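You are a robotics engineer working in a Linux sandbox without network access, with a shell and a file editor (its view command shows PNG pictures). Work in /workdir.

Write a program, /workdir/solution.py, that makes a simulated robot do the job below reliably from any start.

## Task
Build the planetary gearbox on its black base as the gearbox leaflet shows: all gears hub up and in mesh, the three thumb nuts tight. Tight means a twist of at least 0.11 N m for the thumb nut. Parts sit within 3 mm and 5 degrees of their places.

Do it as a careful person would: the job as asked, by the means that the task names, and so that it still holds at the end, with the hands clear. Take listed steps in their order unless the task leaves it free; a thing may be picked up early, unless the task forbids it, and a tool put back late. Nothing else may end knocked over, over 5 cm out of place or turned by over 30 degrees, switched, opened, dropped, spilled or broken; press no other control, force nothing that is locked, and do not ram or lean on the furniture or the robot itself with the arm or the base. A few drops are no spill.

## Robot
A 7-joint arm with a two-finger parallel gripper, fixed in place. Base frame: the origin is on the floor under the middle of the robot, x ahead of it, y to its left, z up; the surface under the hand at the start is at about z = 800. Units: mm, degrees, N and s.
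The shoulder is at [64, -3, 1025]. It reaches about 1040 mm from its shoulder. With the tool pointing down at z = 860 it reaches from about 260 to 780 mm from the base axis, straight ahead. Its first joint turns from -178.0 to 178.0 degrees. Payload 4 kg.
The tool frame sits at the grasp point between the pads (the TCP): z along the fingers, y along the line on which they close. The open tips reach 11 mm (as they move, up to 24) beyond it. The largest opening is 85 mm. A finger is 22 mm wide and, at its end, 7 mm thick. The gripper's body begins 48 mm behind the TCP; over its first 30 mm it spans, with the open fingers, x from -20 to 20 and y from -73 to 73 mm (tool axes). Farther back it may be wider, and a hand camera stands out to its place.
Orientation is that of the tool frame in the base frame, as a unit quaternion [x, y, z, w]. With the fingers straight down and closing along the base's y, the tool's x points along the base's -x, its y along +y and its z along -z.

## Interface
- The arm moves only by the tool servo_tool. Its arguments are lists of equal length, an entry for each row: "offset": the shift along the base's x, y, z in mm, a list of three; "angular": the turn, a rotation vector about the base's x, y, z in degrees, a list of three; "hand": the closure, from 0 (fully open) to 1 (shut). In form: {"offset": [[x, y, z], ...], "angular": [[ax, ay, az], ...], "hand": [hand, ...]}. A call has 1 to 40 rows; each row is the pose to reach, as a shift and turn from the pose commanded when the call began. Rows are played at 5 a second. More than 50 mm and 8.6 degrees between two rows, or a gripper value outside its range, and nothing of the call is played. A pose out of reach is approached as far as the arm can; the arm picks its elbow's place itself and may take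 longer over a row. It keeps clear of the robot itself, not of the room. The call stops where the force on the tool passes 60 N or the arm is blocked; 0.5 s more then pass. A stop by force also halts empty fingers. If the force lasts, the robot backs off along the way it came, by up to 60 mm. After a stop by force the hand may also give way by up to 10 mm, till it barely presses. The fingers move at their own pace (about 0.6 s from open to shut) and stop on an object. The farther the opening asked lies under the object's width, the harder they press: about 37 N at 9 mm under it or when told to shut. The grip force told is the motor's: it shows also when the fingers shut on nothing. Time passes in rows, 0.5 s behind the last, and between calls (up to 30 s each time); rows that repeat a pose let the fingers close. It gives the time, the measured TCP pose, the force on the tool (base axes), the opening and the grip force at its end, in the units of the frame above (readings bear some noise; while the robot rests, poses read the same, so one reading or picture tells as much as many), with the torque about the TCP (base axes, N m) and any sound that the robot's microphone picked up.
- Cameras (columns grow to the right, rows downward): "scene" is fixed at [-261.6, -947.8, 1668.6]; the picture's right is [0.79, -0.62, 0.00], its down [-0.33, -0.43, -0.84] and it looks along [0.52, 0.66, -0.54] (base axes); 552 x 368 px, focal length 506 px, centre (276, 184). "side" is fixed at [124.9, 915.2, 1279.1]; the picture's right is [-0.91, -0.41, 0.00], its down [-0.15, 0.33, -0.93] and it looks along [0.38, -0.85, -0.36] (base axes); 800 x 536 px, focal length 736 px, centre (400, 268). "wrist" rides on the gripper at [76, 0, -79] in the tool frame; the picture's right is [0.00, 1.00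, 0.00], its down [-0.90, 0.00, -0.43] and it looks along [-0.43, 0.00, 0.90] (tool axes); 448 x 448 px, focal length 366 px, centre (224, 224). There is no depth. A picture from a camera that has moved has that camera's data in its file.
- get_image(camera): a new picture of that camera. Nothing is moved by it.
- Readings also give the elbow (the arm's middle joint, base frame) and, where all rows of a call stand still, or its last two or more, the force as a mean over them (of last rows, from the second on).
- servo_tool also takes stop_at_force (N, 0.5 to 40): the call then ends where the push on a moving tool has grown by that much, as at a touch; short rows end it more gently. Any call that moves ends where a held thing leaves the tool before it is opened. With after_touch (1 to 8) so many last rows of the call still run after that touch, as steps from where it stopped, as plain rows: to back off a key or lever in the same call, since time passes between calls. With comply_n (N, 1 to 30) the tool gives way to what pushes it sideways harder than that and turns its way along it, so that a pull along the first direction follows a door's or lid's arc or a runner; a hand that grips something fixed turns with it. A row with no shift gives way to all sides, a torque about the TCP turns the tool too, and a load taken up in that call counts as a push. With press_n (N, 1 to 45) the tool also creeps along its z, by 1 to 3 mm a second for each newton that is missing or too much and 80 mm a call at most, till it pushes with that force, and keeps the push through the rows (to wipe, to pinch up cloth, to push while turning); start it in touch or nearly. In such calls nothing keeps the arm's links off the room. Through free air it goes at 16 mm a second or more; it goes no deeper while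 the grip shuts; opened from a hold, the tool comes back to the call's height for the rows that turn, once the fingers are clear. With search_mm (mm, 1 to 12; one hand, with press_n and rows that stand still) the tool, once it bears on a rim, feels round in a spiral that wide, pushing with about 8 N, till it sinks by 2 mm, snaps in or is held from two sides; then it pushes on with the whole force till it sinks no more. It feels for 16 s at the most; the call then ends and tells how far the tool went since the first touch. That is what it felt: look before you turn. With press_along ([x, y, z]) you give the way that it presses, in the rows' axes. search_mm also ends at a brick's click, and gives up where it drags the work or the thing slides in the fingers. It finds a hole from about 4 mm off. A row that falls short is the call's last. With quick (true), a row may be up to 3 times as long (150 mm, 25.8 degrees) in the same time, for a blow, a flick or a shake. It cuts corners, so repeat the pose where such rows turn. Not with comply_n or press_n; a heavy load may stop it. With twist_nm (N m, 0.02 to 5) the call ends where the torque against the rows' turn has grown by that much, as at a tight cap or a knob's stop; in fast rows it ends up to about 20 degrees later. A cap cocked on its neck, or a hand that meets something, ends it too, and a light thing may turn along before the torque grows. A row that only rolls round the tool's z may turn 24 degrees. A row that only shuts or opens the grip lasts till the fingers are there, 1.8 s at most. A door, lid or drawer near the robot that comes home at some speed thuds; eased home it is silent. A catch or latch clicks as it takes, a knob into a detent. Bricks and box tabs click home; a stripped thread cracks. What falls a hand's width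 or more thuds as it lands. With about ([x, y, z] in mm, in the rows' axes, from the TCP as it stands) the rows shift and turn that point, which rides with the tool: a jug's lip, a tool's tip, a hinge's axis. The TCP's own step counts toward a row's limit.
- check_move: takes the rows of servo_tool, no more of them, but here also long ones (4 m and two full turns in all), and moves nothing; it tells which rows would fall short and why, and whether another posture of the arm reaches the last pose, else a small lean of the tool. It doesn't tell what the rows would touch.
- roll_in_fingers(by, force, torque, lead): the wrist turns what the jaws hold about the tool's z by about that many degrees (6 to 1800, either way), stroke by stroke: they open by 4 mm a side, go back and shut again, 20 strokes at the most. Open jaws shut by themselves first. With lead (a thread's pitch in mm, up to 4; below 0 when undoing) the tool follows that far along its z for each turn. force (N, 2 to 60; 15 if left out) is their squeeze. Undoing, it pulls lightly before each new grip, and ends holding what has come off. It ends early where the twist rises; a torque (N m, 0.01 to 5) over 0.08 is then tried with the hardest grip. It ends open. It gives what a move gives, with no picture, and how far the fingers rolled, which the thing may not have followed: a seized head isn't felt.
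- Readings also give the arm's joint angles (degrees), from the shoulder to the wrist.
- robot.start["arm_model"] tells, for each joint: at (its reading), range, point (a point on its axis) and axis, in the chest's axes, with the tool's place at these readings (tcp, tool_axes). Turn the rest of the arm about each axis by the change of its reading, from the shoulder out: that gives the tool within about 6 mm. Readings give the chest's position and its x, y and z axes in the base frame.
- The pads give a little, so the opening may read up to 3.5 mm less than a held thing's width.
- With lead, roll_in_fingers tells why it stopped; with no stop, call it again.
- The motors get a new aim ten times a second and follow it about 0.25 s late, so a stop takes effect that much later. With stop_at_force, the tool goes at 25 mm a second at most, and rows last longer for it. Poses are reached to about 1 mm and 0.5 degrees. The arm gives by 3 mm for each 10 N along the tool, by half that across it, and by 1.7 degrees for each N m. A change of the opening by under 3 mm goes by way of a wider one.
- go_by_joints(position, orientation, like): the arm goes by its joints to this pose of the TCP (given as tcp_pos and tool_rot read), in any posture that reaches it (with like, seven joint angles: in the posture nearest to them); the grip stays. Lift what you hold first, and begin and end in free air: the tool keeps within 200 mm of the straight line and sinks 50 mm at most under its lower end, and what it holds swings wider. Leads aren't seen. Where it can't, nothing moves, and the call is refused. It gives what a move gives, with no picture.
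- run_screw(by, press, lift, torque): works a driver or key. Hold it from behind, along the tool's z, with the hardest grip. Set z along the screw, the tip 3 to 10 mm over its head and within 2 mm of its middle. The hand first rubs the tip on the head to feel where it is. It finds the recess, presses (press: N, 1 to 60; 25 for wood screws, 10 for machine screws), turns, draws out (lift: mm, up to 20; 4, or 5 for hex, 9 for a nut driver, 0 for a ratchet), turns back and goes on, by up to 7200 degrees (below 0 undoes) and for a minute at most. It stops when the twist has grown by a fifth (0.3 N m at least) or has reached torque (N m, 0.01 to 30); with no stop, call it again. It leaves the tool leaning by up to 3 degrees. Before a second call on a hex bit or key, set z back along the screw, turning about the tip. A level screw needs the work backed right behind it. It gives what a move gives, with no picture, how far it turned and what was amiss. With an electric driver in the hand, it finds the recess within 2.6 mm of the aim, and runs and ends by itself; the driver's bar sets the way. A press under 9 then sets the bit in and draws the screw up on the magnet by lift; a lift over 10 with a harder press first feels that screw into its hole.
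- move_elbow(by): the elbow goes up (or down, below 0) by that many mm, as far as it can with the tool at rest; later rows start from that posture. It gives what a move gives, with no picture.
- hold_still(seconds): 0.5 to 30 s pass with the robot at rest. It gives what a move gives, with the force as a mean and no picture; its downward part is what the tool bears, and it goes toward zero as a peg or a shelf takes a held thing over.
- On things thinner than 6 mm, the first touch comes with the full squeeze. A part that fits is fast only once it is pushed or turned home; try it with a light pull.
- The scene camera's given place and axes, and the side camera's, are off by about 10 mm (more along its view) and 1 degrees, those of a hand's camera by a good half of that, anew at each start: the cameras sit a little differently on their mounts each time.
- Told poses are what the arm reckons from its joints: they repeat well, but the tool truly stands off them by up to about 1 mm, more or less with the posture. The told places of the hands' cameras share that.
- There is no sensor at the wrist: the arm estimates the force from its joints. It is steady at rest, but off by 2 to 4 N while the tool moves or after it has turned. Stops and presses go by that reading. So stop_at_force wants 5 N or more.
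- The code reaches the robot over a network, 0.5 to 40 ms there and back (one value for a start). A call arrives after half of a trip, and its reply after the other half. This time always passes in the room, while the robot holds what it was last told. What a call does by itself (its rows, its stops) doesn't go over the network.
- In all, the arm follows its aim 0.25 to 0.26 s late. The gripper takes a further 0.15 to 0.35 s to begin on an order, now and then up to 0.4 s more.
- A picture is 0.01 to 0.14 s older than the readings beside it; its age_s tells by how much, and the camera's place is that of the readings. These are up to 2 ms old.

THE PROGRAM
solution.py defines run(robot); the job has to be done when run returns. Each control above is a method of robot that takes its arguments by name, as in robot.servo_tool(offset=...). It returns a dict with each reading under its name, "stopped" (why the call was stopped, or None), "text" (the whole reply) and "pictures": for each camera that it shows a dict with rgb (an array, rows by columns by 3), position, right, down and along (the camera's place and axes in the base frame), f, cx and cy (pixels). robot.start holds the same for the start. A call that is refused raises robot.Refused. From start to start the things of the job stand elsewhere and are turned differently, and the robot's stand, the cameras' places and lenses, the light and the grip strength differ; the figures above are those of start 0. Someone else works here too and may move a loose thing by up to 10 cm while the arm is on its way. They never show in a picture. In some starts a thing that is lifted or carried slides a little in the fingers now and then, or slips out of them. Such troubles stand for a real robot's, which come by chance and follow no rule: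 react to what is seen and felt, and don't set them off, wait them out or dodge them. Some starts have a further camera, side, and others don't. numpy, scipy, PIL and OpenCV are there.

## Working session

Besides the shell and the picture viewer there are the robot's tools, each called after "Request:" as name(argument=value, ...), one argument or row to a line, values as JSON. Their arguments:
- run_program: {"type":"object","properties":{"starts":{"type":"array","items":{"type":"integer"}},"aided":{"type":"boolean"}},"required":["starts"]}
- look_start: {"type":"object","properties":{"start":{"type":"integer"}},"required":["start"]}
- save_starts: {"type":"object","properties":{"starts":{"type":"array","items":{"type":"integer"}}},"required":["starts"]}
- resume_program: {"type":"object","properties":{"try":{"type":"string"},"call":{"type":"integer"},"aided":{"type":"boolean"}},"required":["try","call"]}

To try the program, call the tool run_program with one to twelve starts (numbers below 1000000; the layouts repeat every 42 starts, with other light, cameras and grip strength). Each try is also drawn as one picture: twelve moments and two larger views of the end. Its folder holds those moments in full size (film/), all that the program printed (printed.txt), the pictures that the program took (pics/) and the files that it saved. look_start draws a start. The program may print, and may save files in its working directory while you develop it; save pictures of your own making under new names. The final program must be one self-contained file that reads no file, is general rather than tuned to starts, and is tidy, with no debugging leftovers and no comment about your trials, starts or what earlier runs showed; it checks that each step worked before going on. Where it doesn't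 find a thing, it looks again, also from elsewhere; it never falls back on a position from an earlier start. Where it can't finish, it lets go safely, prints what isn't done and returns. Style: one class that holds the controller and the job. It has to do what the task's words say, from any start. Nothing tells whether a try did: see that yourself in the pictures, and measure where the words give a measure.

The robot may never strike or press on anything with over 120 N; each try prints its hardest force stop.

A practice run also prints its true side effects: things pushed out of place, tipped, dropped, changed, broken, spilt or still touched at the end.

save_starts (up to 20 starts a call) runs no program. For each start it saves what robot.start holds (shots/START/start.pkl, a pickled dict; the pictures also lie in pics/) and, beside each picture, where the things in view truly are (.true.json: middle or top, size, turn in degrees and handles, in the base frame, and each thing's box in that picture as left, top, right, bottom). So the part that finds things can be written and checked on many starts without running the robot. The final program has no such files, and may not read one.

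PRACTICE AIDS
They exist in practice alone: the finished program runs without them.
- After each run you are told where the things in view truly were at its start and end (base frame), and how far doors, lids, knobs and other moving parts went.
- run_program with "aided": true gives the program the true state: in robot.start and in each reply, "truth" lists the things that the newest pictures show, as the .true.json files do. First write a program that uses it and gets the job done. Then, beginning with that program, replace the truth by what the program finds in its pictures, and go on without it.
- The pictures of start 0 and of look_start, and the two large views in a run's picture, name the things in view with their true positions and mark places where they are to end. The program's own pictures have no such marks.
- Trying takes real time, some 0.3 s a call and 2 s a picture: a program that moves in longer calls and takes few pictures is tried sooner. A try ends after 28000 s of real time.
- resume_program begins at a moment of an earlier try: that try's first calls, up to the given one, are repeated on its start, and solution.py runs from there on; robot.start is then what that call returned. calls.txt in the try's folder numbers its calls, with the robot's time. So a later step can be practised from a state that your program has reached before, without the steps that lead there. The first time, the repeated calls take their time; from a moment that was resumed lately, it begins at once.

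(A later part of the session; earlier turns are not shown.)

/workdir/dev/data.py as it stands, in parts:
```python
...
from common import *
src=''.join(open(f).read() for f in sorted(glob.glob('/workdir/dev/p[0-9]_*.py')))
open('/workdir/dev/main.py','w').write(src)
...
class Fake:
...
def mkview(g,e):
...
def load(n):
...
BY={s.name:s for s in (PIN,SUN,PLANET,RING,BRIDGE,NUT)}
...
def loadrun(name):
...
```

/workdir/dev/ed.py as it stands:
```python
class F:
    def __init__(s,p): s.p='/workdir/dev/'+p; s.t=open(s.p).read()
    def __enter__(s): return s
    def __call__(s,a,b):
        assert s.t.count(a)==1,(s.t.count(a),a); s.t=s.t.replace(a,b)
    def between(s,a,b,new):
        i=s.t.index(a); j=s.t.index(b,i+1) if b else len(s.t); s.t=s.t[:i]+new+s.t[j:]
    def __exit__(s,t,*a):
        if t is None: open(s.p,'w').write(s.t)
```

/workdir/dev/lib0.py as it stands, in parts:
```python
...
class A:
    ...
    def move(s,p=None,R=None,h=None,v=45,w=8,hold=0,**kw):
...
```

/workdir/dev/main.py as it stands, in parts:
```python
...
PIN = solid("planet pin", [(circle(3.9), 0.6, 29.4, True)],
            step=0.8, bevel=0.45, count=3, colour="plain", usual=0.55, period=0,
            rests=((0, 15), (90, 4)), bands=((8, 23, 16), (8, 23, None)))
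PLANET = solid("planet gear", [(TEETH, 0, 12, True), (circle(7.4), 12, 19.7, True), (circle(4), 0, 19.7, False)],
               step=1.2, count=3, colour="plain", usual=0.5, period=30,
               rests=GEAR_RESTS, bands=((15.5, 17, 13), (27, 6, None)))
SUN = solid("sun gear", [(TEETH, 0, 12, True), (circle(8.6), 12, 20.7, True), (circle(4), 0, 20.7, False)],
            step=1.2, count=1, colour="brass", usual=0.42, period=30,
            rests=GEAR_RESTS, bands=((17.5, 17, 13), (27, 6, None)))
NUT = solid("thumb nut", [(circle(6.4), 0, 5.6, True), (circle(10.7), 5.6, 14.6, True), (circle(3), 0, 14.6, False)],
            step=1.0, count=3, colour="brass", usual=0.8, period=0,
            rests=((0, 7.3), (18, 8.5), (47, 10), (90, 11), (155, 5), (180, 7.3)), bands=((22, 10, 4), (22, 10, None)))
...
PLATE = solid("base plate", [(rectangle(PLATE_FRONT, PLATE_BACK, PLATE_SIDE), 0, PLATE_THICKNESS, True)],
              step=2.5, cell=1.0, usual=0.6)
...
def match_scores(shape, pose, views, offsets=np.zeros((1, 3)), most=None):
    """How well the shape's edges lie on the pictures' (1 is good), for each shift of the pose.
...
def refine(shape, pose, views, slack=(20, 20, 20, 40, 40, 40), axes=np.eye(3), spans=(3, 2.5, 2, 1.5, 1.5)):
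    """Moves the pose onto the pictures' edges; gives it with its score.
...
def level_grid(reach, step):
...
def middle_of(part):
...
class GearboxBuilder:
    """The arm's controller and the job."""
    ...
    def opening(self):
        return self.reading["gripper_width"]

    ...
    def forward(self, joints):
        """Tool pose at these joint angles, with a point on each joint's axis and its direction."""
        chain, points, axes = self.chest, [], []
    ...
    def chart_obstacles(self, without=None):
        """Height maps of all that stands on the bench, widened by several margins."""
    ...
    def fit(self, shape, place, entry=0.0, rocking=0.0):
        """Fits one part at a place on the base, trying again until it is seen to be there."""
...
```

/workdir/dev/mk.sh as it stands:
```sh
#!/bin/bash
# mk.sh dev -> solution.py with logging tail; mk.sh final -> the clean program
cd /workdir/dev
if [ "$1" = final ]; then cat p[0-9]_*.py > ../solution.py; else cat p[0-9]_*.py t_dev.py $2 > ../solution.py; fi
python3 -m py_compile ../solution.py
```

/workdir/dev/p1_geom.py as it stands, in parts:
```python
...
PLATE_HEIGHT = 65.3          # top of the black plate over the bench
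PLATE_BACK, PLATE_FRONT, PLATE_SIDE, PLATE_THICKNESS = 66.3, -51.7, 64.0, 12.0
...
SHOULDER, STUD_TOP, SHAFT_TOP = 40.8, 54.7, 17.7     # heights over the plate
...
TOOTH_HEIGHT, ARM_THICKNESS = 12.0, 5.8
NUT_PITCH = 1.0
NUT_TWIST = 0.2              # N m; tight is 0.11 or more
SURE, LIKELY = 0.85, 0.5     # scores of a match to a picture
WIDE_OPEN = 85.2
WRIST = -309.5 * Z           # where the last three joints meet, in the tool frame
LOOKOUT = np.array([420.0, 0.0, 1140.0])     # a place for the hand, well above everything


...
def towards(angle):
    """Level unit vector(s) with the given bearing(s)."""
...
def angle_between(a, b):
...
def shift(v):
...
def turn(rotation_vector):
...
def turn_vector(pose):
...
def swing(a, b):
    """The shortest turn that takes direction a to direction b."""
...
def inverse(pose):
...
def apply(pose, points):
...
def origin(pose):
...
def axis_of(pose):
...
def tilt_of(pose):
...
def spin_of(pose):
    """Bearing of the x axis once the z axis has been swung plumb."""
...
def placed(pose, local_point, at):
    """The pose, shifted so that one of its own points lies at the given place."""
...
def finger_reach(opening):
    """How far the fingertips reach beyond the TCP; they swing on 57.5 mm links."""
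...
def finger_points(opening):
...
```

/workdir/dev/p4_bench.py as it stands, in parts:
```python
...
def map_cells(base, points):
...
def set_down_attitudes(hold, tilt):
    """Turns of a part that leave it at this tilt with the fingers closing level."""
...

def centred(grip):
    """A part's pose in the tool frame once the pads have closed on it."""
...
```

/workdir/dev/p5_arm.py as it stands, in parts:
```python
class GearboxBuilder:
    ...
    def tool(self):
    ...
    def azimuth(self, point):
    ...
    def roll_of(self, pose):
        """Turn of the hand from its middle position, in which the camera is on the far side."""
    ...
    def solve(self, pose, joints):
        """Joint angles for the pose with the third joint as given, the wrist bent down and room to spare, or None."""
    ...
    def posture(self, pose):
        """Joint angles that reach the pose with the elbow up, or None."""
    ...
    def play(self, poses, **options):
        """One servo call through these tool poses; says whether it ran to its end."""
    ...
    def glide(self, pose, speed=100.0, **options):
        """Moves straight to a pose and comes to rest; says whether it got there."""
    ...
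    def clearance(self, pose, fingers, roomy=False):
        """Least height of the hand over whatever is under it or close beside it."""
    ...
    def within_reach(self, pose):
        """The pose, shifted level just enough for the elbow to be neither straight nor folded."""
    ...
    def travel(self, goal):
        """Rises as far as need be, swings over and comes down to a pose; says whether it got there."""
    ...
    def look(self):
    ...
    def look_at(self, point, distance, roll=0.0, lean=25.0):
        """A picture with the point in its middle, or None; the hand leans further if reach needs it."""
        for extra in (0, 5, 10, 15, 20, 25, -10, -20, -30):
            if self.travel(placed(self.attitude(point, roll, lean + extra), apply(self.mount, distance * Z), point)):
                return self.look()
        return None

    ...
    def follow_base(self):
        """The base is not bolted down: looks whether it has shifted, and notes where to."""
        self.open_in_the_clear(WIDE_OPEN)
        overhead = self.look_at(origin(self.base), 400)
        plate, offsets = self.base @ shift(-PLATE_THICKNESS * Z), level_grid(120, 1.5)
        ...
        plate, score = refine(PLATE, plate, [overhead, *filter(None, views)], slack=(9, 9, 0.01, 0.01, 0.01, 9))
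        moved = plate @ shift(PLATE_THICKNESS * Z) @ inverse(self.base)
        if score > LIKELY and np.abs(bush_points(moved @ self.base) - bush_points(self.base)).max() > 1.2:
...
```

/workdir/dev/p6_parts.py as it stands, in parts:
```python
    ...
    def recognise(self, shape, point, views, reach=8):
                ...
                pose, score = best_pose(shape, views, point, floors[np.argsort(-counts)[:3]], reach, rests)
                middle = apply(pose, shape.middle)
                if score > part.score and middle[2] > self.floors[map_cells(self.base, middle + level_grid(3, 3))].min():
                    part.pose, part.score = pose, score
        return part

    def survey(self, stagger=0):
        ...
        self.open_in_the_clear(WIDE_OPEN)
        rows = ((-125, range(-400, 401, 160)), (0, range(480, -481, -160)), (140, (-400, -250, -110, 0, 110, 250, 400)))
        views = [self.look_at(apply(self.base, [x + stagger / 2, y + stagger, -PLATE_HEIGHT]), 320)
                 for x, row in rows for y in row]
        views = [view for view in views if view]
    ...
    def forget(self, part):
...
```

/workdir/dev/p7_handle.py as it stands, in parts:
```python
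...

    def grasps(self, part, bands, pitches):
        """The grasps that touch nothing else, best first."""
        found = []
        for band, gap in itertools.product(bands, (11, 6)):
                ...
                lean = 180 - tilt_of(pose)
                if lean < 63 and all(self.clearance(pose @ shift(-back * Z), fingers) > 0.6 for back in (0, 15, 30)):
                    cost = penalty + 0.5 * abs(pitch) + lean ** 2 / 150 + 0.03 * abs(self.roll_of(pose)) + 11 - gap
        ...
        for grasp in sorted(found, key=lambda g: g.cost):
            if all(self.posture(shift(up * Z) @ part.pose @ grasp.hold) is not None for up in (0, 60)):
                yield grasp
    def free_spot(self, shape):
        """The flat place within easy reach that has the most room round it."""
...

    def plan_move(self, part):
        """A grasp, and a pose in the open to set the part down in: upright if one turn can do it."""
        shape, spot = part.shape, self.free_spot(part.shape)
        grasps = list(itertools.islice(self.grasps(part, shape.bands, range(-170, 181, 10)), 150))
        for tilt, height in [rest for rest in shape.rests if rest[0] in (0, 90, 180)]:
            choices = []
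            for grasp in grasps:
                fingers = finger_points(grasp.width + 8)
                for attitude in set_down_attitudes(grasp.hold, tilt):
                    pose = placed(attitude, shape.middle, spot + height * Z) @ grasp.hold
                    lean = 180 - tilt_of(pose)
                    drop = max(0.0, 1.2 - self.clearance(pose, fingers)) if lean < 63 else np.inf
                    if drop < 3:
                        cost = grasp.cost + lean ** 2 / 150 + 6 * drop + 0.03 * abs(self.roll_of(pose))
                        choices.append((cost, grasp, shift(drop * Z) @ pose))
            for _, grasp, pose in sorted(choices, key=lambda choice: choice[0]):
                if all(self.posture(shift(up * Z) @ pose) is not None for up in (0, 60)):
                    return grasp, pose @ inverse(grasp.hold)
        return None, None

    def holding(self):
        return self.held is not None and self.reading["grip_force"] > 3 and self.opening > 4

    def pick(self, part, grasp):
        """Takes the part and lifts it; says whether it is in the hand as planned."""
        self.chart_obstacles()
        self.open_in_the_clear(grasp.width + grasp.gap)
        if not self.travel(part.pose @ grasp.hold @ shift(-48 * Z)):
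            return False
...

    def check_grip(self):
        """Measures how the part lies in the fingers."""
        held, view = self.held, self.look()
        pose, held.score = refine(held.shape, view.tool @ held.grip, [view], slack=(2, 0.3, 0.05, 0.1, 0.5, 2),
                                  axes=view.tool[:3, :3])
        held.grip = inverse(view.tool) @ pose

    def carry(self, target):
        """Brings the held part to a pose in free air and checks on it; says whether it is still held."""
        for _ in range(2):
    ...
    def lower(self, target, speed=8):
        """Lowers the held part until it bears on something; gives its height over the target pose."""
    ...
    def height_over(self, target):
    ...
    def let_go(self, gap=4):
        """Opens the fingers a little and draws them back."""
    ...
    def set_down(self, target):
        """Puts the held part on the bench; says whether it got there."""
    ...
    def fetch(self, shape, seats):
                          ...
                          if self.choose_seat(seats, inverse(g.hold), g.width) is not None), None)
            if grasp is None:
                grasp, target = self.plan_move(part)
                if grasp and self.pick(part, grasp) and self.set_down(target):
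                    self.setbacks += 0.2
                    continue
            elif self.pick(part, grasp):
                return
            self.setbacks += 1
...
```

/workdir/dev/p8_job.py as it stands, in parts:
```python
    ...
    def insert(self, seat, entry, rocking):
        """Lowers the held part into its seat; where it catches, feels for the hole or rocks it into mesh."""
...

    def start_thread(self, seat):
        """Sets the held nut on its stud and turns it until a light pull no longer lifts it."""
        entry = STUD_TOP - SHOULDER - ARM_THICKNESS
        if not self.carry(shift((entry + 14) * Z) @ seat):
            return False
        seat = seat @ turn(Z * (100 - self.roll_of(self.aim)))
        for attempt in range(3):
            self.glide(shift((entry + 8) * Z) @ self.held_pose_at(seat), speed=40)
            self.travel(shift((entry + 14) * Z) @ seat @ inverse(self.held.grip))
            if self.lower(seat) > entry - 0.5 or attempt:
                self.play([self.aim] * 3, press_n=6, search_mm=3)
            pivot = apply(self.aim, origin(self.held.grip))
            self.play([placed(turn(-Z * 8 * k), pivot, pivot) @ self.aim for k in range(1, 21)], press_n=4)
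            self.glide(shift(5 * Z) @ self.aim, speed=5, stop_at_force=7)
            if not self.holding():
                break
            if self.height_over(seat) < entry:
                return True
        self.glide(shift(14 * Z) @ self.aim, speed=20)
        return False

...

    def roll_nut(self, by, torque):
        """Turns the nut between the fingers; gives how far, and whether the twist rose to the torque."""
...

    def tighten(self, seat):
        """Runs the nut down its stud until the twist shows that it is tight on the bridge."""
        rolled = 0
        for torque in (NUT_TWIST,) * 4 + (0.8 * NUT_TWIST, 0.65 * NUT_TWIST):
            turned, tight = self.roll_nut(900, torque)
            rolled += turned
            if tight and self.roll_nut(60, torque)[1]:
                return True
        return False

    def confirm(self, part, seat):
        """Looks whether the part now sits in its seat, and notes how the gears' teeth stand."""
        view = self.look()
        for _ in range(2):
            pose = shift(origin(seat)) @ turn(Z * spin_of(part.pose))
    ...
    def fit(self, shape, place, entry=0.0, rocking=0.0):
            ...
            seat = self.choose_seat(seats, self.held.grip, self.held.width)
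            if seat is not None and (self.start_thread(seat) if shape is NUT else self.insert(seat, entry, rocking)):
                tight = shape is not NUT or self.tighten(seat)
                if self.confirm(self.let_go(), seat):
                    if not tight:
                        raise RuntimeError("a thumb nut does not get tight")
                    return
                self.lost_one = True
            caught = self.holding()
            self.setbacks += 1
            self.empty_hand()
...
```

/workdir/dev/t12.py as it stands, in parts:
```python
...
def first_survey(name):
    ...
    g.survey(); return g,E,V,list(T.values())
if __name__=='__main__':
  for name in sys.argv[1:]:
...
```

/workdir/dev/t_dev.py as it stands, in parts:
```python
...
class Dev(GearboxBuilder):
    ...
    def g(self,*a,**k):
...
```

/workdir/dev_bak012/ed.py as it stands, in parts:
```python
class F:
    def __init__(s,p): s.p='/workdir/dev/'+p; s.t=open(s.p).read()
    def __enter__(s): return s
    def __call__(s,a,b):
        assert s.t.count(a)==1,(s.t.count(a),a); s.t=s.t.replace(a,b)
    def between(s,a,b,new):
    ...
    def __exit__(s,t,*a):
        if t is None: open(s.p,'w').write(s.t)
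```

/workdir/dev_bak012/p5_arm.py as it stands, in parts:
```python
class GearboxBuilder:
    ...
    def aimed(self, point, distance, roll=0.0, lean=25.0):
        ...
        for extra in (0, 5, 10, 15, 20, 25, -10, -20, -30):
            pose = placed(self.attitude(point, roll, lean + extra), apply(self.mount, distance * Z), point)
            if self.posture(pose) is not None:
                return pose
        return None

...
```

```bash
cd /workdir/dev; cat > /tmp/e.py <<'E'
import sys; sys.path.insert(0,'/workdir/dev')
from ed import F
with F('p5_arm.py') as f:
    f('''            if self.travel(placed(self.attitude(point, roll, lean + extra), apply(self.mount, distance * Z), point)):
                return self.look()
''','''            pose = placed(self.attitude(point, roll, lean + extra), apply(self.mount, distance * Z), point)
            if self.posture(pose) is not None:
                return self.look() if self.travel(pose) else None
''')
    f.t=f.t.rstrip('\n')+'\n'
with F('p6_parts.py') as f:
    f.t=f.t.lstrip('\n'); f.t='\n'+f.t
    f.between("        overhead = self.look_at(","        moved = plate @",'''        views = list(filter(None, [self.look_at(origin(self.base), 330, roll, 15) for roll in (0, -70, 70)]))
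        plate, offsets = self.base @ shift(-PLATE_THICKNESS * Z), level_grid(105, 1.5)
        trials = [(match_scores(PLATE, pose, views, offsets, 120), pose)
                  for pose in (plate @ turn(Z * spin) for spin in range(-30, 31, 2))]
        scores, plate = max(trials, key=lambda trial: trial[0].max())
        plate, score = refine(PLATE, shift(offsets[scores.argmax()]) @ plate, views, slack=(9, 9, 0.01, 0.01, 0.01, 9))
''')
    f('''                middle = apply(pose, shape.middle)
                if score > part.score and middle[2] > self.floors[map_cells(self.base, middle + level_grid(3, 3))].min():
''','''                middle = apply(pose, shape.middle)
                floor = self.floors[map_cells(self.base, middle + level_grid(3, 3))].min()
                if score > part.score and middle[2] > floor:
''')
    f('''        rows = ((-125, range(-400, 401, 160)), (0, range(480, -481, -160)), (140, (-400, -250, -110, 0, 110, 250, 400)))
''','''        rows = ((-125, range(-400, 401, 160)), (0, range(480, -481, -160)),
                (140, (-400, -250, -110, 0, 110, 250, 400)))
''')
with F('p7_handle.py') as f:
    f.between("    def plan_move(","    def holding(",'''    def plan_move(self, part):
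        """A grasp, and a pose in the open to set the part down in: upright if one turn can do it."""
        shape, spot = part.shape, self.free_spot(part.shape)
        for tilt, height in [rest for rest in shape.rests if rest[0] in (0, 90, 180)]:
            for end_over_end in (0, 180) if shape is PIN and tilt_of(part.pose) > 45 else (0,):
                part.pose = part.pose @ placed(turn(X * end_over_end), shape.middle, shape.middle)
                for _, grasp, pose in sorted(self.moves(part, spot + height * Z, tilt), key=lambda move: move[0]):
                    if self.workable(pose):
                        return grasp, pose @ inverse(grasp.hold)
        return None, None

    def moves(self, part, point, tilt):
        """Ways (cost, grasp, tool pose) to set a part down; one left lying should lie across the arm's reach."""
        outward = towards(self.azimuth(point))
        for grasp in itertools.islice(self.grasps(part, part.shape.bands, range(-170, 181, 10), tilt), 60):
            fingers = finger_points(grasp.width + 8)
            for attitude in set_down_attitudes(grasp.hold, tilt):
                pose = placed(attitude, part.shape.middle, point) @ grasp.hold
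                lean = 180 - tilt_of(pose)
                drop = max(0.0, 1.2 - self.clearance(pose, fingers)) if lean < MOST_LEAN else np.inf
                if drop < 3:
                    cost = grasp.cost + lean ** 2 / 150 + 6 * drop + 0.03 * abs(self.roll_of(pose))
                    yield cost + 60 * abs(axis_of(attitude) @ outward), grasp, shift(drop * Z) @ pose

''')
    f.between("    def grasps(","        found = []",'''    def workable(self, pose):
        """Whether the arm can reach the pose, back out of it along the fingers and rise from there."""
        return all(self.posture(shift(up * Z) @ pose @ shift(-back * Z)) is not None
                   for up, back in ((0, 0), (0, APPROACH), (60, 0)))

    def grasps(self, part, bands, pitches, final_tilt=0):
        """The grasps that touch nothing else and allow the part to be set down at a tilt, best first."""
        pitches = [pitch for pitch in pitches if abs(abs(pitch) - final_tilt) < MOST_LEAN]
''')
    f("                if lean < 63 and all(self.clearance(pose @ shift(-back * Z), fingers) > 0.6 for back in (0, 15, 30)):",
      "                if lean < MOST_LEAN and all(self.clearance(pose @ shift(-back * Z), fingers) > 0.6\n                                            for back in (0, 15, 30, APPROACH)):")
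    f("            if all(self.posture(shift(up * Z) @ part.pose @ grasp.hold) is not None for up in (0, 60)):","            if self.workable(part.pose @ grasp.hold):")
    f.t=f.t.replace("shift(-48 * Z)","shift(-APPROACH * Z)")
    f.between("    def check_grip(","    def carry(",'''    def check_grip(self):
        """Measures how the part lies in the fingers, where it may have slid or turned."""
        view, shape = self.look(), self.held.shape
        fits = [refine(shape, pose, [view], slack=(2, 0.3, 0.05, 0.1, 0.5, 3), axes=view.tool[:3, :3])
                for pose in (view.tool @ self.held.grip, slid_pose(shape, self.held.grip, view))]
        pose, self.held.score = fits[fits[1][1] > max(fits[0][1] + 0.25, SURE)]
        self.held.grip = centred(inverse(view.tool) @ pose)

''')
    f('''                if grasp and self.pick(part, grasp) and self.set_down(target):
                    self.setbacks += 0.2
                    continue
''','''                if grasp is None:
                    self.forget(part)
                    self.mistaken.append(part)
                elif self.pick(part, grasp) and self.set_down(target):
                    self.setbacks += 0.3
                    continue
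''')
with F('p1_geom.py') as f:
    f("WIDE_OPEN = 85.2\n","WIDE_OPEN = 85.2\nAPPROACH = 48.0              # length of the straight way into and out of a grasp\nMOST_LEAN = 63.0             # of the fingers from plumb\n")
with F('p4_bench.py') as f:
    f("def centred(grip):",'''def slid_pose(shape, grip, view):
    """The held part's best matching pose, if it may have sunk, swung or spun between the pads."""
    pads = (finger_reach(view.opening) - 5) * Z
    steps = np.array(list(itertools.product(np.arange(-4, 4.1, 0.5), [0], np.arange(-2, 8.1, 0.5))))
    offsets = steps @ view.tool[:3, :3].T
    trials = []
    for pitch, spin in itertools.product(range(-16, 17, 4), range(-15, 15, 3) if shape.period else [0]):
        pose = view.tool @ placed(turn(Y * pitch), pads, pads) @ grip @ turn(Z * spin)
        scores = match_scores(shape, pose, [view], offsets, 200) - np.abs(steps) @ [0.02, 0, 0.01] - 0.01 * abs(pitch)
        trials.append((scores.max(), shift(offsets[scores.argmax()]) @ pose))
    return max(trials, key=lambda trial: trial[0])[1]


def centred(grip):''')
with F('p8_job.py') as f:
    f.between("    def start_thread(","    def roll_nut(",'''    def start_thread(self, seat):
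        """Sets the held nut on its stud and turns it until a light pull no longer lifts it."""
        entry = STUD_TOP - SHOULDER - ARM_THICKNESS
        seat = seat @ turn(Z * (100 - self.roll_of(seat @ inverse(self.held.grip))))
        for attempt in range(2):
            if not self.carry(shift((entry + 14) * Z) @ seat):
                break
            if self.lower(seat) > entry - 0.5 or attempt:
                self.play([self.aim] * 3, press_n=6, search_mm=3)
            if self.holding() and 3 < self.height_over(seat) < entry + 2:
                pivot = apply(self.aim, origin(self.held.grip))
                self.play([placed(turn(-Z * 8 * k), pivot, pivot) @ self.aim for k in range(1, 21)], press_n=4)
                rest = self.aim
                self.glide(shift(6 * Z) @ rest, speed=5, stop_at_force=8)
                if self.holding() and self.tool[2, 3] - rest[2, 3] < 1.2:
                    return self.glide(shift(Z) @ rest, speed=10)
            self.glide(shift((entry + 14 - self.height_over(seat)) * Z) @ self.aim, speed=20, stop_at_force=15)
        return False

''')
    f.between("    def tighten(","    def confirm(",'''    def tighten(self, seat):
        """Runs the nut down its stud until the twist shows it tight; backs it off if it jams on the way."""
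        due, rolled = 360 * self.height_over(seat) / NUT_PITCH, 0
        for torque in (NUT_TWIST,) * 4 + (0.8 * NUT_TWIST, 0.65 * NUT_TWIST):
            turned, tight = self.roll_nut(900, torque)
            rolled += turned
            if tight and self.roll_nut(60, torque)[1]:
                if rolled > due / 2:
                    return True
                self.roll_nut(-min(rolled + 500, 1800), 2 * NUT_TWIST)
                break
        return False

''')
    f.between("            if seat is not None and (self.start_thread","            caught = self.holding()",'''            if seat is not None and (self.start_thread(seat) if shape is NUT else self.insert(seat, entry, rocking)):
                home = shape is not NUT or self.tighten(seat)
                if home or not self.holding():
                    if self.confirm(self.let_go(), seat):
                        if home:
                            return
                        raise RuntimeError("a thumb nut does not get tight")
                    self.lost_one = True
''')
E
python3 /tmp/e.py; ./mk.sh final; python3 lint.py | grep -v "unused local"; export OMP_NUM_THREADS=1 OPENBLAS_NUM_THREADS=1
cat > t14.py <<'E'
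# coarse in-hand search on logged check_grip pictures, plain and with a made-up wrong belief
from data import *
import time
np.set_printoptions(precision=1,suppress=True,linewidth=200)
CAL=pickle.load(open('/tmp/cal.pkl','rb')); rng=np.random.default_rng(0); R={}
for d in sorted(sum((glob.glob(f'/workdir/runs/{a}') for a in sys.argv[1:]),[])):
    name=d.split('/')[-1]; g,E=loadrun(name); s=int(name.split('start')[1])
    if name[:3]=='012': g.base,g.mount_error=CAL[s]
    for k,e in enumerate(E):
        if e['tag']!='check_grip': continue
        v=mkview(g,e); sh=BY[e['held'][0]]; g0=centred(e['held'][1]); g.look=lambda:v
        g.held=SimpleNamespace(shape=sh,grip=g0); g.check_grip(); g1=g.held.grip; dd=apply(g1,sh.middle)-apply(g0,sh.middle); tv=turn_vector(g1@inverse(g0))
        if np.abs(dd).max()>1.3 or abs(dd[2])>0.4 or np.abs(tv).max()>3.5: print(name,k,sh.name,dd,tv,round(g.held.score,2))
        if g0[2,2]<-0.95:
            g.held.grip=shift([0,0,-3])@g1; g.check_grip(); R.setdefault(sh.name,[]).append(origin(g.held.grip)-origin(g1))
        del g.look
for n,r in R.items(): r=np.abs(r); print(n,len(r),'x ok',np.mean(r[:,0]<0.8).round(2),'z ok',np.mean(r[:,2]<1.3).round(2),'max x',r[:,0].max().round(1))
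E
time python3 t14.py '012_start*'
```

```text
unused globals {'run', '_'}
undefined attrs set() unused {'run', '__init__'}
long [(1029, 121)]
012_start3 58 sun gear [ 0.2 -0.3 -0. ] [-0.   0.1  3.9] 0.78
planet pin 58 x ok 0.41 z ok 0.0 max x 2.0
sun gear 25 x ok 0.16 z ok 0.0 max x 1.7
planet gear 52 x ok 0.63 z ok 0.0 max x 1.9
ring gear 16 x ok 1.0 z ok 0.0 max x 0.7
bearing bridge 20 x ok 0.9 z ok 0.0 max x 1.3
thumb nut 58 x ok 0.09 z ok 0.0 max x 2.3Traceback (most recent call last):
  File "/tmp/e.py", line 13, in <module>
        f.between("        overhead = self.look_at(","        moved = plate @",'''        views = list(filter(None, [self.look_at(origin(self.base), 330, roll, 15) for roll in (0, -70, 70)]))
        ~~~~~~~~~^^^^^^^^^^^^^^^^^^^^^^^^^^^^^^^^^^^^^^^^^^^^^^^^^^^^^^^^^^^^^^^^^^^^^^^^^^^^^^^^^^^^^^^^^^^^^^^^^^^^^^^^^^^^^^^^^^^^^^^^^^^^^^^^^^^^^^^^^^^^^^^^^^^^^^^^^^^^^^^^^^^^^^^^^^^^^^
            plate, offsets = self.base @ shift(-PLATE_THICKNESS * Z), level_grid(105, 1.5)
            ^^^^^^^^^^^^^^^^^^^^^^^^^^^^^^^^^^^^^^^^^^^^^^^^^^^^^^^^^^^^^^^^^^^^^^^^^^^^^^
    ...<3 lines>...
            plate, score = refine(PLATE, shift(offsets[scores.argmax()]) @ plate, views, slack=(9, 9, 0.01, 0.01, 0.01, 9))
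            ^^^^^^^^^^^^^^^^^^^^^^^^^^^^^^^^^^^^^^^^^^^^^^^^^^^^^^^^^^^^^^^^^^^^^^^^^^^^^^^^^^^^^^^^^^^^^^^^^^^^^^^^^^^^^^^
    ''')
    ^^^^
  File "/workdir/dev/ed.py", line 7, in between
    i=s.t.index(a); j=s.t.index(b,i+1) if b else len(s.t); s.t=s.t[:i]+new+s.t[j:]
ValueError: substring not found

real	0m8.405s
user	0m8.206s
sys	0m0.172s
```

```bash
cd /workdir/dev; python3 - <<'E'
s=open('/tmp/e.py').read()
a=s.index("with F('p5_arm.py') as f:"); b=s.index("with F('p6_parts.py') as f:"); c=s.index('    f.between("        overhead'); d=s.index("    f('''                middle = apply")
s=s[:a]+"with F('p5_arm.py') as f:\n    f('        return True\\n\\n\\n    def follow_base','        return True\\n\\n    def follow_base')\n"+s[c:d]+s[b:c]+s[d:]
open('/tmp/e.py','w').write(s)
E
python3 /tmp/e.py; ./mk.sh final; python3 lint.py | grep -v "unused local"; export OMP_NUM_THREADS=1 OPENBLAS_NUM_THREADS=1; time python3 t14.py '012_start*'
```

```text
unused globals {'run', '_'}
undefined attrs set() unused {'run', '__init__'}
long []
012_start1 34 planet pin [ 0.5  0.  -0. ] [-0.   4.  -0.9] 1.46
012_start1 53 planet pin [-1.6 -0.  -1. ] [ 0.4 11.7 -0. ] 1.02
012_start1 57 planet pin [ 0.4  0.  -2. ] [-0.1  3.6  0. ] 1.2
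012_start1 58 planet pin [ 0. -0. -2.] [ 0.2  8.4 -0. ] 1.04
012_start11 119 planet pin [ 1.4 -0.   0.4] [-0.   7.9 -0. ] 1.47
012_start2 34 planet pin [ 0.1 -0.   2. ] [-0.   4.2 -0.5] 1.41
012_start2 40 planet pin [ 1.2 -0.   1.8] [-0.1 12.1 -0.8] 1.18
012_start2 54 planet pin [0.1 0.  2. ] [0.  4.2 1.2] 1.06
012_start26 34 planet pin [-1.6 -0.   3.5] [-0.1  4.1 -1.5] 1.29
012_start26 40 planet pin [-1.3  0.   3.5] [-0.  8. -0.] 0.89
012_start26 124 thumb nut [ 0.4  0.  -0.5] [-0.   7.3 -0.2] 0.92
012_start3 40 planet pin [ 0.4 -0.   0.5] [0.  4.2 0.4] 1.2
012_start3 58 sun gear [ 0.1  0.  -0. ] [ 0.  -0.  -6.5] 1.61
012_start3 59 sun gear [-0.  0. -0.] [  0.1  -0.3 -10.4] 1.71
012_start33 34 planet pin [ 1.  -0.   0.5] [ 0.1  8.  -0.6] 1.44
012_start33 39 planet pin [0.3 0.  0.5] [0.1 4.  2. ] 1.49
012_start33 57 planet pin [ 0.4 -0.  -0. ] [0.  4.2 1.3] 1.21
012_start40 34 planet pin [ 0.5 -0.   0.5] [0.  4.  0.4] 1.29
012_start40 79 planet gear [ 1.3 -0.  -0.6] [0.7 7.7 1.6] 1.11
012_start40 84 planet gear [ 0.7 -0.   0. ] [-0.2  3.8 -5.5] 1.23
012_start41 34 planet pin [ 0.2 -0.   0.5] [0.  4.  0.6] 1.0
012_start41 46 planet pin [1. 0. 1.] [0.2 7.9 3.4] 1.55
012_start5 35 planet pin [ 0.2 -0.   1. ] [0.1 4.2 1.4] 0.85
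planet pin 58 x ok 0.43 z ok 0.29 max x 5.2
sun gear 25 x ok 0.4 z ok 0.52 max x 1.7
planet gear 52 x ok 0.63 z ok 0.56 max x 1.9
ring gear 16 x ok 0.94 z ok 0.12 max x 0.8
bearing bridge 20 x ok 0.85 z ok 0.6 max x 1.2
thumb nut 58 x ok 0.57 z ok 0.57 max x 2.3
real	0m23.609s
user	0m23.466s
sys	0m0.128s
```

```bash
cd /workdir/dev; cat > /tmp/e.py <<'E'
import sys; sys.path.insert(0,'/workdir/dev')
from ed import F
with F('p4_bench.py') as f:
    f.between("def slid_pose(","def centred(",'''def held_pose(shape, grip, view):
    """The held part's pose and score; it may have sunk or spun between the pads if it then matches clearly better."""
    fits = []
    for sunk, spin in itertools.product((0, 2, 3, 4, 5, 6.5, 8), range(-15, 15, 5) if shape.period else [0]):
        pose, score = refine(shape, shift(-sunk * Z) @ view.tool @ grip @ turn(Z * spin), [view],
                             slack=(0.3, 0.3, 0.05, 0.1, 0.3, 3), axes=view.tool[:3, :3], spans=(3, 2, 1.5))
        fits.append((score - 0.3 * (sunk > 0) - 0.01 * sunk - 0.1 * (spin != 0), pose, score))
    return max(fits, key=lambda fit: fit[0])[1:]


''')
with F('p7_handle.py') as f:
    f.between("        view, shape = self.look(), self.held.shape","        self.held.grip = centred(inverse(view.tool)",'''        view = self.look()
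        pose, self.held.score = held_pose(self.held.shape, self.held.grip, view)
''')
E
python3 /tmp/e.py; export OMP_NUM_THREADS=1 OPENBLAS_NUM_THREADS=1; time python3 t14.py '012_start*'
```

```text
012_start1 88 planet pin [-0.1 -0.   3. ] [ 0.  -0.1 -0. ] 0.51
012_start3 58 sun gear [ 0.1 -0.   0. ] [ 0.  -0.  -6.6] 1.6
012_start3 59 sun gear [-0.  0. -0.] [  0.1  -0.1 -10.3] 1.69
012_start33 109 bearing bridge [ 0.4 -0.  -0. ] [-0.  -0.2  5.6] 0.74
012_start40 84 planet gear [ 0.3 -0.   0. ] [-0.   0.2 -6.1] 1.15
planet pin 58 x ok 1.0 z ok 0.88 max x 0.6
sun gear 25 x ok 0.88 z ok 0.88 max x 2.1
planet gear 52 x ok 1.0 z ok 1.0 max x 0.7
ring gear 16 x ok 1.0 z ok 0.75 max x 0.7
bearing bridge 20 x ok 0.95 z ok 0.8 max x 1.1
thumb nut 58 x ok 0.98 z ok 0.79 max x 1.0
real	0m59.096s
user	0m58.940s
sys	0m0.144s
```

```bash
cd /workdir/dev; export OMP_NUM_THREADS=1 OPENBLAS_NUM_THREADS=1
cat > t15.py <<'E'
# planner and travel on an ideal arm, with made-up lying parts
from t12 import *
import collections
def world(name):
    p=f'/tmp/w_{name}.pkl'
    if not os.path.exists(p):
        g,E,V,T=first_survey(name); pickle.dump((g.base,g.ground,g.bench_top,g.floors,[(q.shape.name,q.pose,q.score) for q in g.loose]),open(p,'wb'))
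    g=GearboxBuilder(Fake(int(name.split('start')[1]))); g.base,g.ground,g.bench_top,g.floors,L=pickle.load(open(p,'rb')); g.bench=g.base[2,3]-PLATE_HEIGHT
    g.loose=[SimpleNamespace(shape=BY[n],pose=q,score=s) for n,q,s in L]; g.chart_obstacles(); g.reading=dict(g.reading)
    def put(pose,*a,**k):
        q=g.posture(pose); g.aim=pose
        if q is not None: g.reading['joint angles']=q
        return True
    g.glide=g.swing_to=put; put(shift(LOOKOUT)@g.attitude(LOOKOUT)); return g
if __name__=='__main__':
  rng=np.random.default_rng(1); R=collections.defaultdict(list)
  for name in sys.argv[1:]:
    g=world(name); L=list(g.loose)
    for host in [p for p in L if p.shape.radius<20 and p.score>.8]:
        sh,tilt,h=[(PIN,90,4),(PIN,90,4),(NUT,90,11),(NUT,180,7.3),(PLANET,180,10),(PLANET,90,13),(SUN,125,12),(NUT,47,10)][rng.integers(8)]
        c=middle_of(host); c[2]=g.floors[map_cells(g.base,c+level_grid(14,2))].max()+h
        part=SimpleNamespace(shape=sh,pose=placed(turn(Z*rng.uniform(0,360))@turn(X*tilt),sh.middle,c),score=1); steps=''; t0=time.time()
        g.loose=[p for p in L if p is not host]+[part]
        for k in range(6):
            g.chart_obstacles(without=part); grasp,target=g.plan_move(part)
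            if grasp is None: steps+='X'; print(name,sh.name,tilt,apply(inverse(g.base),middle_of(part))); break
            g.reading['gripper_width']=grasp.width+grasp.gap; g.held=None
            if not g.travel(part.pose@grasp.hold@shift(-APPROACH*Z)): steps+='a'
            g.glide(shift(30*Z)@part.pose@grasp.hold); g.held=SimpleNamespace(shape=sh,grip=inverse(grasp.hold))
            if not g.travel(shift(20*Z)@target@grasp.hold): steps+='b'
            g.held=None; g.glide(target@grasp.hold@shift(-APPROACH*Z))
            if not g.travel(shift(LOOKOUT)@g.attitude(LOOKOUT)): steps+='c'
            part.pose=target; steps+=str(round(tilt_of(target)/90))
            if tilt_of(target)<1: break
        R[sh.name,tilt].append(f'{steps}({time.time()-t0:.0f})')
  for k,v in R.items(): print(k,' '.join(v))
E
(python3 t15.py 012_start{1,2,3,5} > /tmp/o1 2>&1 & python3 t15.py 012_start{11,26,33,40,41} > /tmp/o2 2>&1; wait); cat /tmp/o1 /tmp/o2
```

```text
('thumb nut', 180) 210(7) 10(3) 10(3) 10(3) 10(3)
('planet gear', 180) 110(5) 10(4) 10(4) 10(3) 10(4)
('sun gear', 125) 110(5) 10(4) 10(3) 10(3) 10(4) 10(3)
('thumb nut', 47) 0(1) 0(10) 0(2) 0(2)
('thumb nut', 90) 0(1) 10(4) 0(1) 0(1) 0(1) 0(1)
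('planet pin', 90) 10(2) 0(1) 10(2) 0(1) 0(1) 0(1) 10(2) 0(1) 0(1) 10(2) 10(2)
('planet gear', 90) 0(1)
012_start33 planet pin 90 [ 13.   83.2 -61.3]
('thumb nut', 180) 10(3) 10(3) 10(3) 10(3) 10(3) 10(3)
('planet gear', 180) 210(8) 111111(14) 10(3) 10(4) 10(3) 10(4)
('sun gear', 125) 10(3) 10(3) 10(3) 110(6) 10(3) 10(3) 10(3)
('thumb nut', 47) 0(2) 0(4) 0(2) 0(3) 0(2)
('thumb nut', 90) 10(3) 10(3) 0(1) 10(4) 0(1) 1c0(3) 10(3) 10(3)
('planet pin', 90) 10(3) 0(1) 10(2) 10(2) 0(1) 0(1) X(2) 0(1) 0(1) 0(1) 0(1) 10(2)
('planet gear', 90) 10(3) 10(4) 0(1)
```

```bash
cd /workdir/dev; cat > /tmp/e.py <<'E'
import sys; sys.path.insert(0,'/workdir/dev')
from ed import F
with F('p7_handle.py') as f:
    f.between("        shape, spot = part.shape, self.free_spot(part.shape)\n","    def holding(",'''        shape, spot = part.shape, self.free_spot(part.shape)
        dead_ends = []
        for tilt, height in [rest for rest in shape.rests if rest[0] in (0, 90, 180)]:
            for grasp, target in self.moves(part, spot + height * Z, tilt):
                if any(angle_between(axis_of(target), axis) < 12 for axis in dead_ends):
                    continue
                if tilt != 90 or any(self.moves(SimpleNamespace(shape=shape, pose=target), spot + shape.middle, 0)):
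                    return grasp, target
                dead_ends.append(axis_of(target))
        return None, None

    def moves(self, part, point, tilt):
        """Grasps and poses, best first, for setting a part down at a tilt with its middle at a point."""
        outward = towards(self.azimuth(point))
        for end_over_end in (0, 180) if part.shape is PIN and tilt_of(part.pose) > 45 else (0,):
            part.pose = part.pose @ placed(turn(X * end_over_end), part.shape.middle, part.shape.middle)
            found = []
            for grasp in itertools.islice(self.grasps(part, part.shape.bands, range(-170, 181, 10), tilt), 60):
                fingers = finger_points(grasp.width + 8)
                for attitude in set_down_attitudes(grasp.hold, tilt):
                    pose = placed(attitude, part.shape.middle, point) @ grasp.hold
                    lean = 180 - tilt_of(pose)
                    drop = max(0.0, 1.2 - self.clearance(pose, fingers)) if lean < MOST_LEAN else np.inf
                    if drop < 3:
                        cost = grasp.cost + lean ** 2 / 150 + 6 * drop + 0.03 * abs(self.roll_of(pose))
                        found.append((cost + 60 * abs(axis_of(attitude) @ outward), grasp, shift(drop * Z) @ pose))
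            for _, grasp, pose in sorted(found, key=lambda move: move[0]):
                if self.workable(pose):
                    yield grasp, pose @ inverse(grasp.hold)

''')
with F('p5_arm.py') as f:
    f('''                raised = self.within_reach(shift((level - pose[2, 3]) * Z) @ pose)
                joints = self.solve(raised, postures[k]) if level > pose[2, 3] else None
                if joints is not None:
                    ends[k], postures[k] = raised, joints
''','''                for straightening in (0, 0.25, 0.5) if level > pose[2, 3] else ():
                    lean = swing(axis_of(pose), axis_of(pose) - straightening * (axis_of(pose) + Z))
                    raised = self.within_reach(placed(lean @ pose, 0 * Z, np.r_[pose[:2, 3], level]))
                    joints = self.solve(raised, postures[k])
                    if joints is not None:
                        ends[k], postures[k] = raised, joints
                        break
''')
with F('p8_job.py') as f:
    f("if self.holding() and abs(left) < 2.5:","if self.holding() and -4 < left < 2.5:")
E
python3 /tmp/e.py; export OMP_NUM_THREADS=1 OPENBLAS_NUM_THREADS=1
(python3 t15.py 012_start{1,2,3,5} > /tmp/o1 2>&1 & python3 t15.py 012_start{11,26,33,40,41} > /tmp/o2 2>&1; wait); cat /tmp/o1 /tmp/o2
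cat > /tmp/a.py <<'E'
import sys; sys.path.insert(0,'/workdir/dev')
from data import *
import time
g,E=loadrun('012_start33'); g.base,g.mount_error=pickle.load(open('/tmp/cal.pkl','rb'))[33]; b=g.base
V=[mkview(g,e) for e in E if e['tag']=='follow_base']; g.open_in_the_clear=lambda o:0; g.survey=lambda:0
for d,a in (([0,0,0],0),([3,-2,0],1),([20,40,0],-12)):
    it=iter(V); g.look_at=lambda *a: next(it); g.base=b@shift(d)@turn(Z*a); t=time.time(); g.follow_base(); print(origin(inverse(b)@g.base),spin_of(inverse(b)@g.base),time.time()-t)
E
python3 /tmp/a.py
```

```text
('thumb nut', 180) 210(7) 10(4) 10(4) 10(4) 10(4)
('planet gear', 180) 10(5) 10(4) 10(5) 10(4) 10(5)
('sun gear', 125) 10(5) 10(4) 10(4) 10(4) 10(5) 10(4)
('thumb nut', 47) 0(1) 0(10) 0(2) 0(2)
('thumb nut', 90) 0(1) 10(5) 0(1) 0(1) 0(1) 0(1)
('planet pin', 90) 10(3) 0(1) 10(3) 0(1) 0(1) 0(1) 10(3) 0(1) 0(1) 10(3) 10(3)
('planet gear', 90) 0(1)
012_start33 planet pin 90 [ 13.   83.2 -61.3]
('thumb nut', 180) 10(4) 10(4) 10(4) 10(4) 10(4) 10(4)
('planet gear', 180) 210(9) 10(5) 10(5) 10(5) 10(4) 10(5)
('sun gear', 125) 10(4) 10(4) 10(4) 10(5) 10(4) 10(4) 10(4)
('thumb nut', 47) 0(2) 0(4) 0(2) 0(2) 0(2)
('thumb nut', 90) 10(4) 10(4) 0(1) 10(5) 0(1) 10(3) 10(3) 10(4)
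('planet pin', 90) 10(3) 0(1) 10(3) 10(3) 0(1) 0(1) X(2) 0(1) 0(1) 0(1) 0(1) 10(3)
('planet gear', 90) 10(4) 10(5) 0(1)
[0. 0. 0.] -4.3053673157801623e-19 0.7324445247650146
[-0.46763497 -0.06621916 -0.00279615] 0.1302775574857085 0.7086460590362549
[-0.4558528  -0.12903524 -0.00257429] 0.17595594767882938 0.7305135726928711
```

```bash
cd /workdir/dev; ./mk.sh final; python3 lint.py | grep -v "unused local"; ./mk.sh dev; free -m; cat /sys/fs/cgroup/memory.max /sys/fs/cgroup/memory.peak 2>/dev/null; df -h /workdir | tail -1
```

```text
unused globals {'_', 'run'}
undefined attrs set() unused {'__init__', 'run'}
long []
               total        used        free      shared  buff/cache   available
Mem:            3984         334        3363          13         518        3650
Swap:              0           0           0
/dev/vda        252G  3.2G   78G   4% /
```

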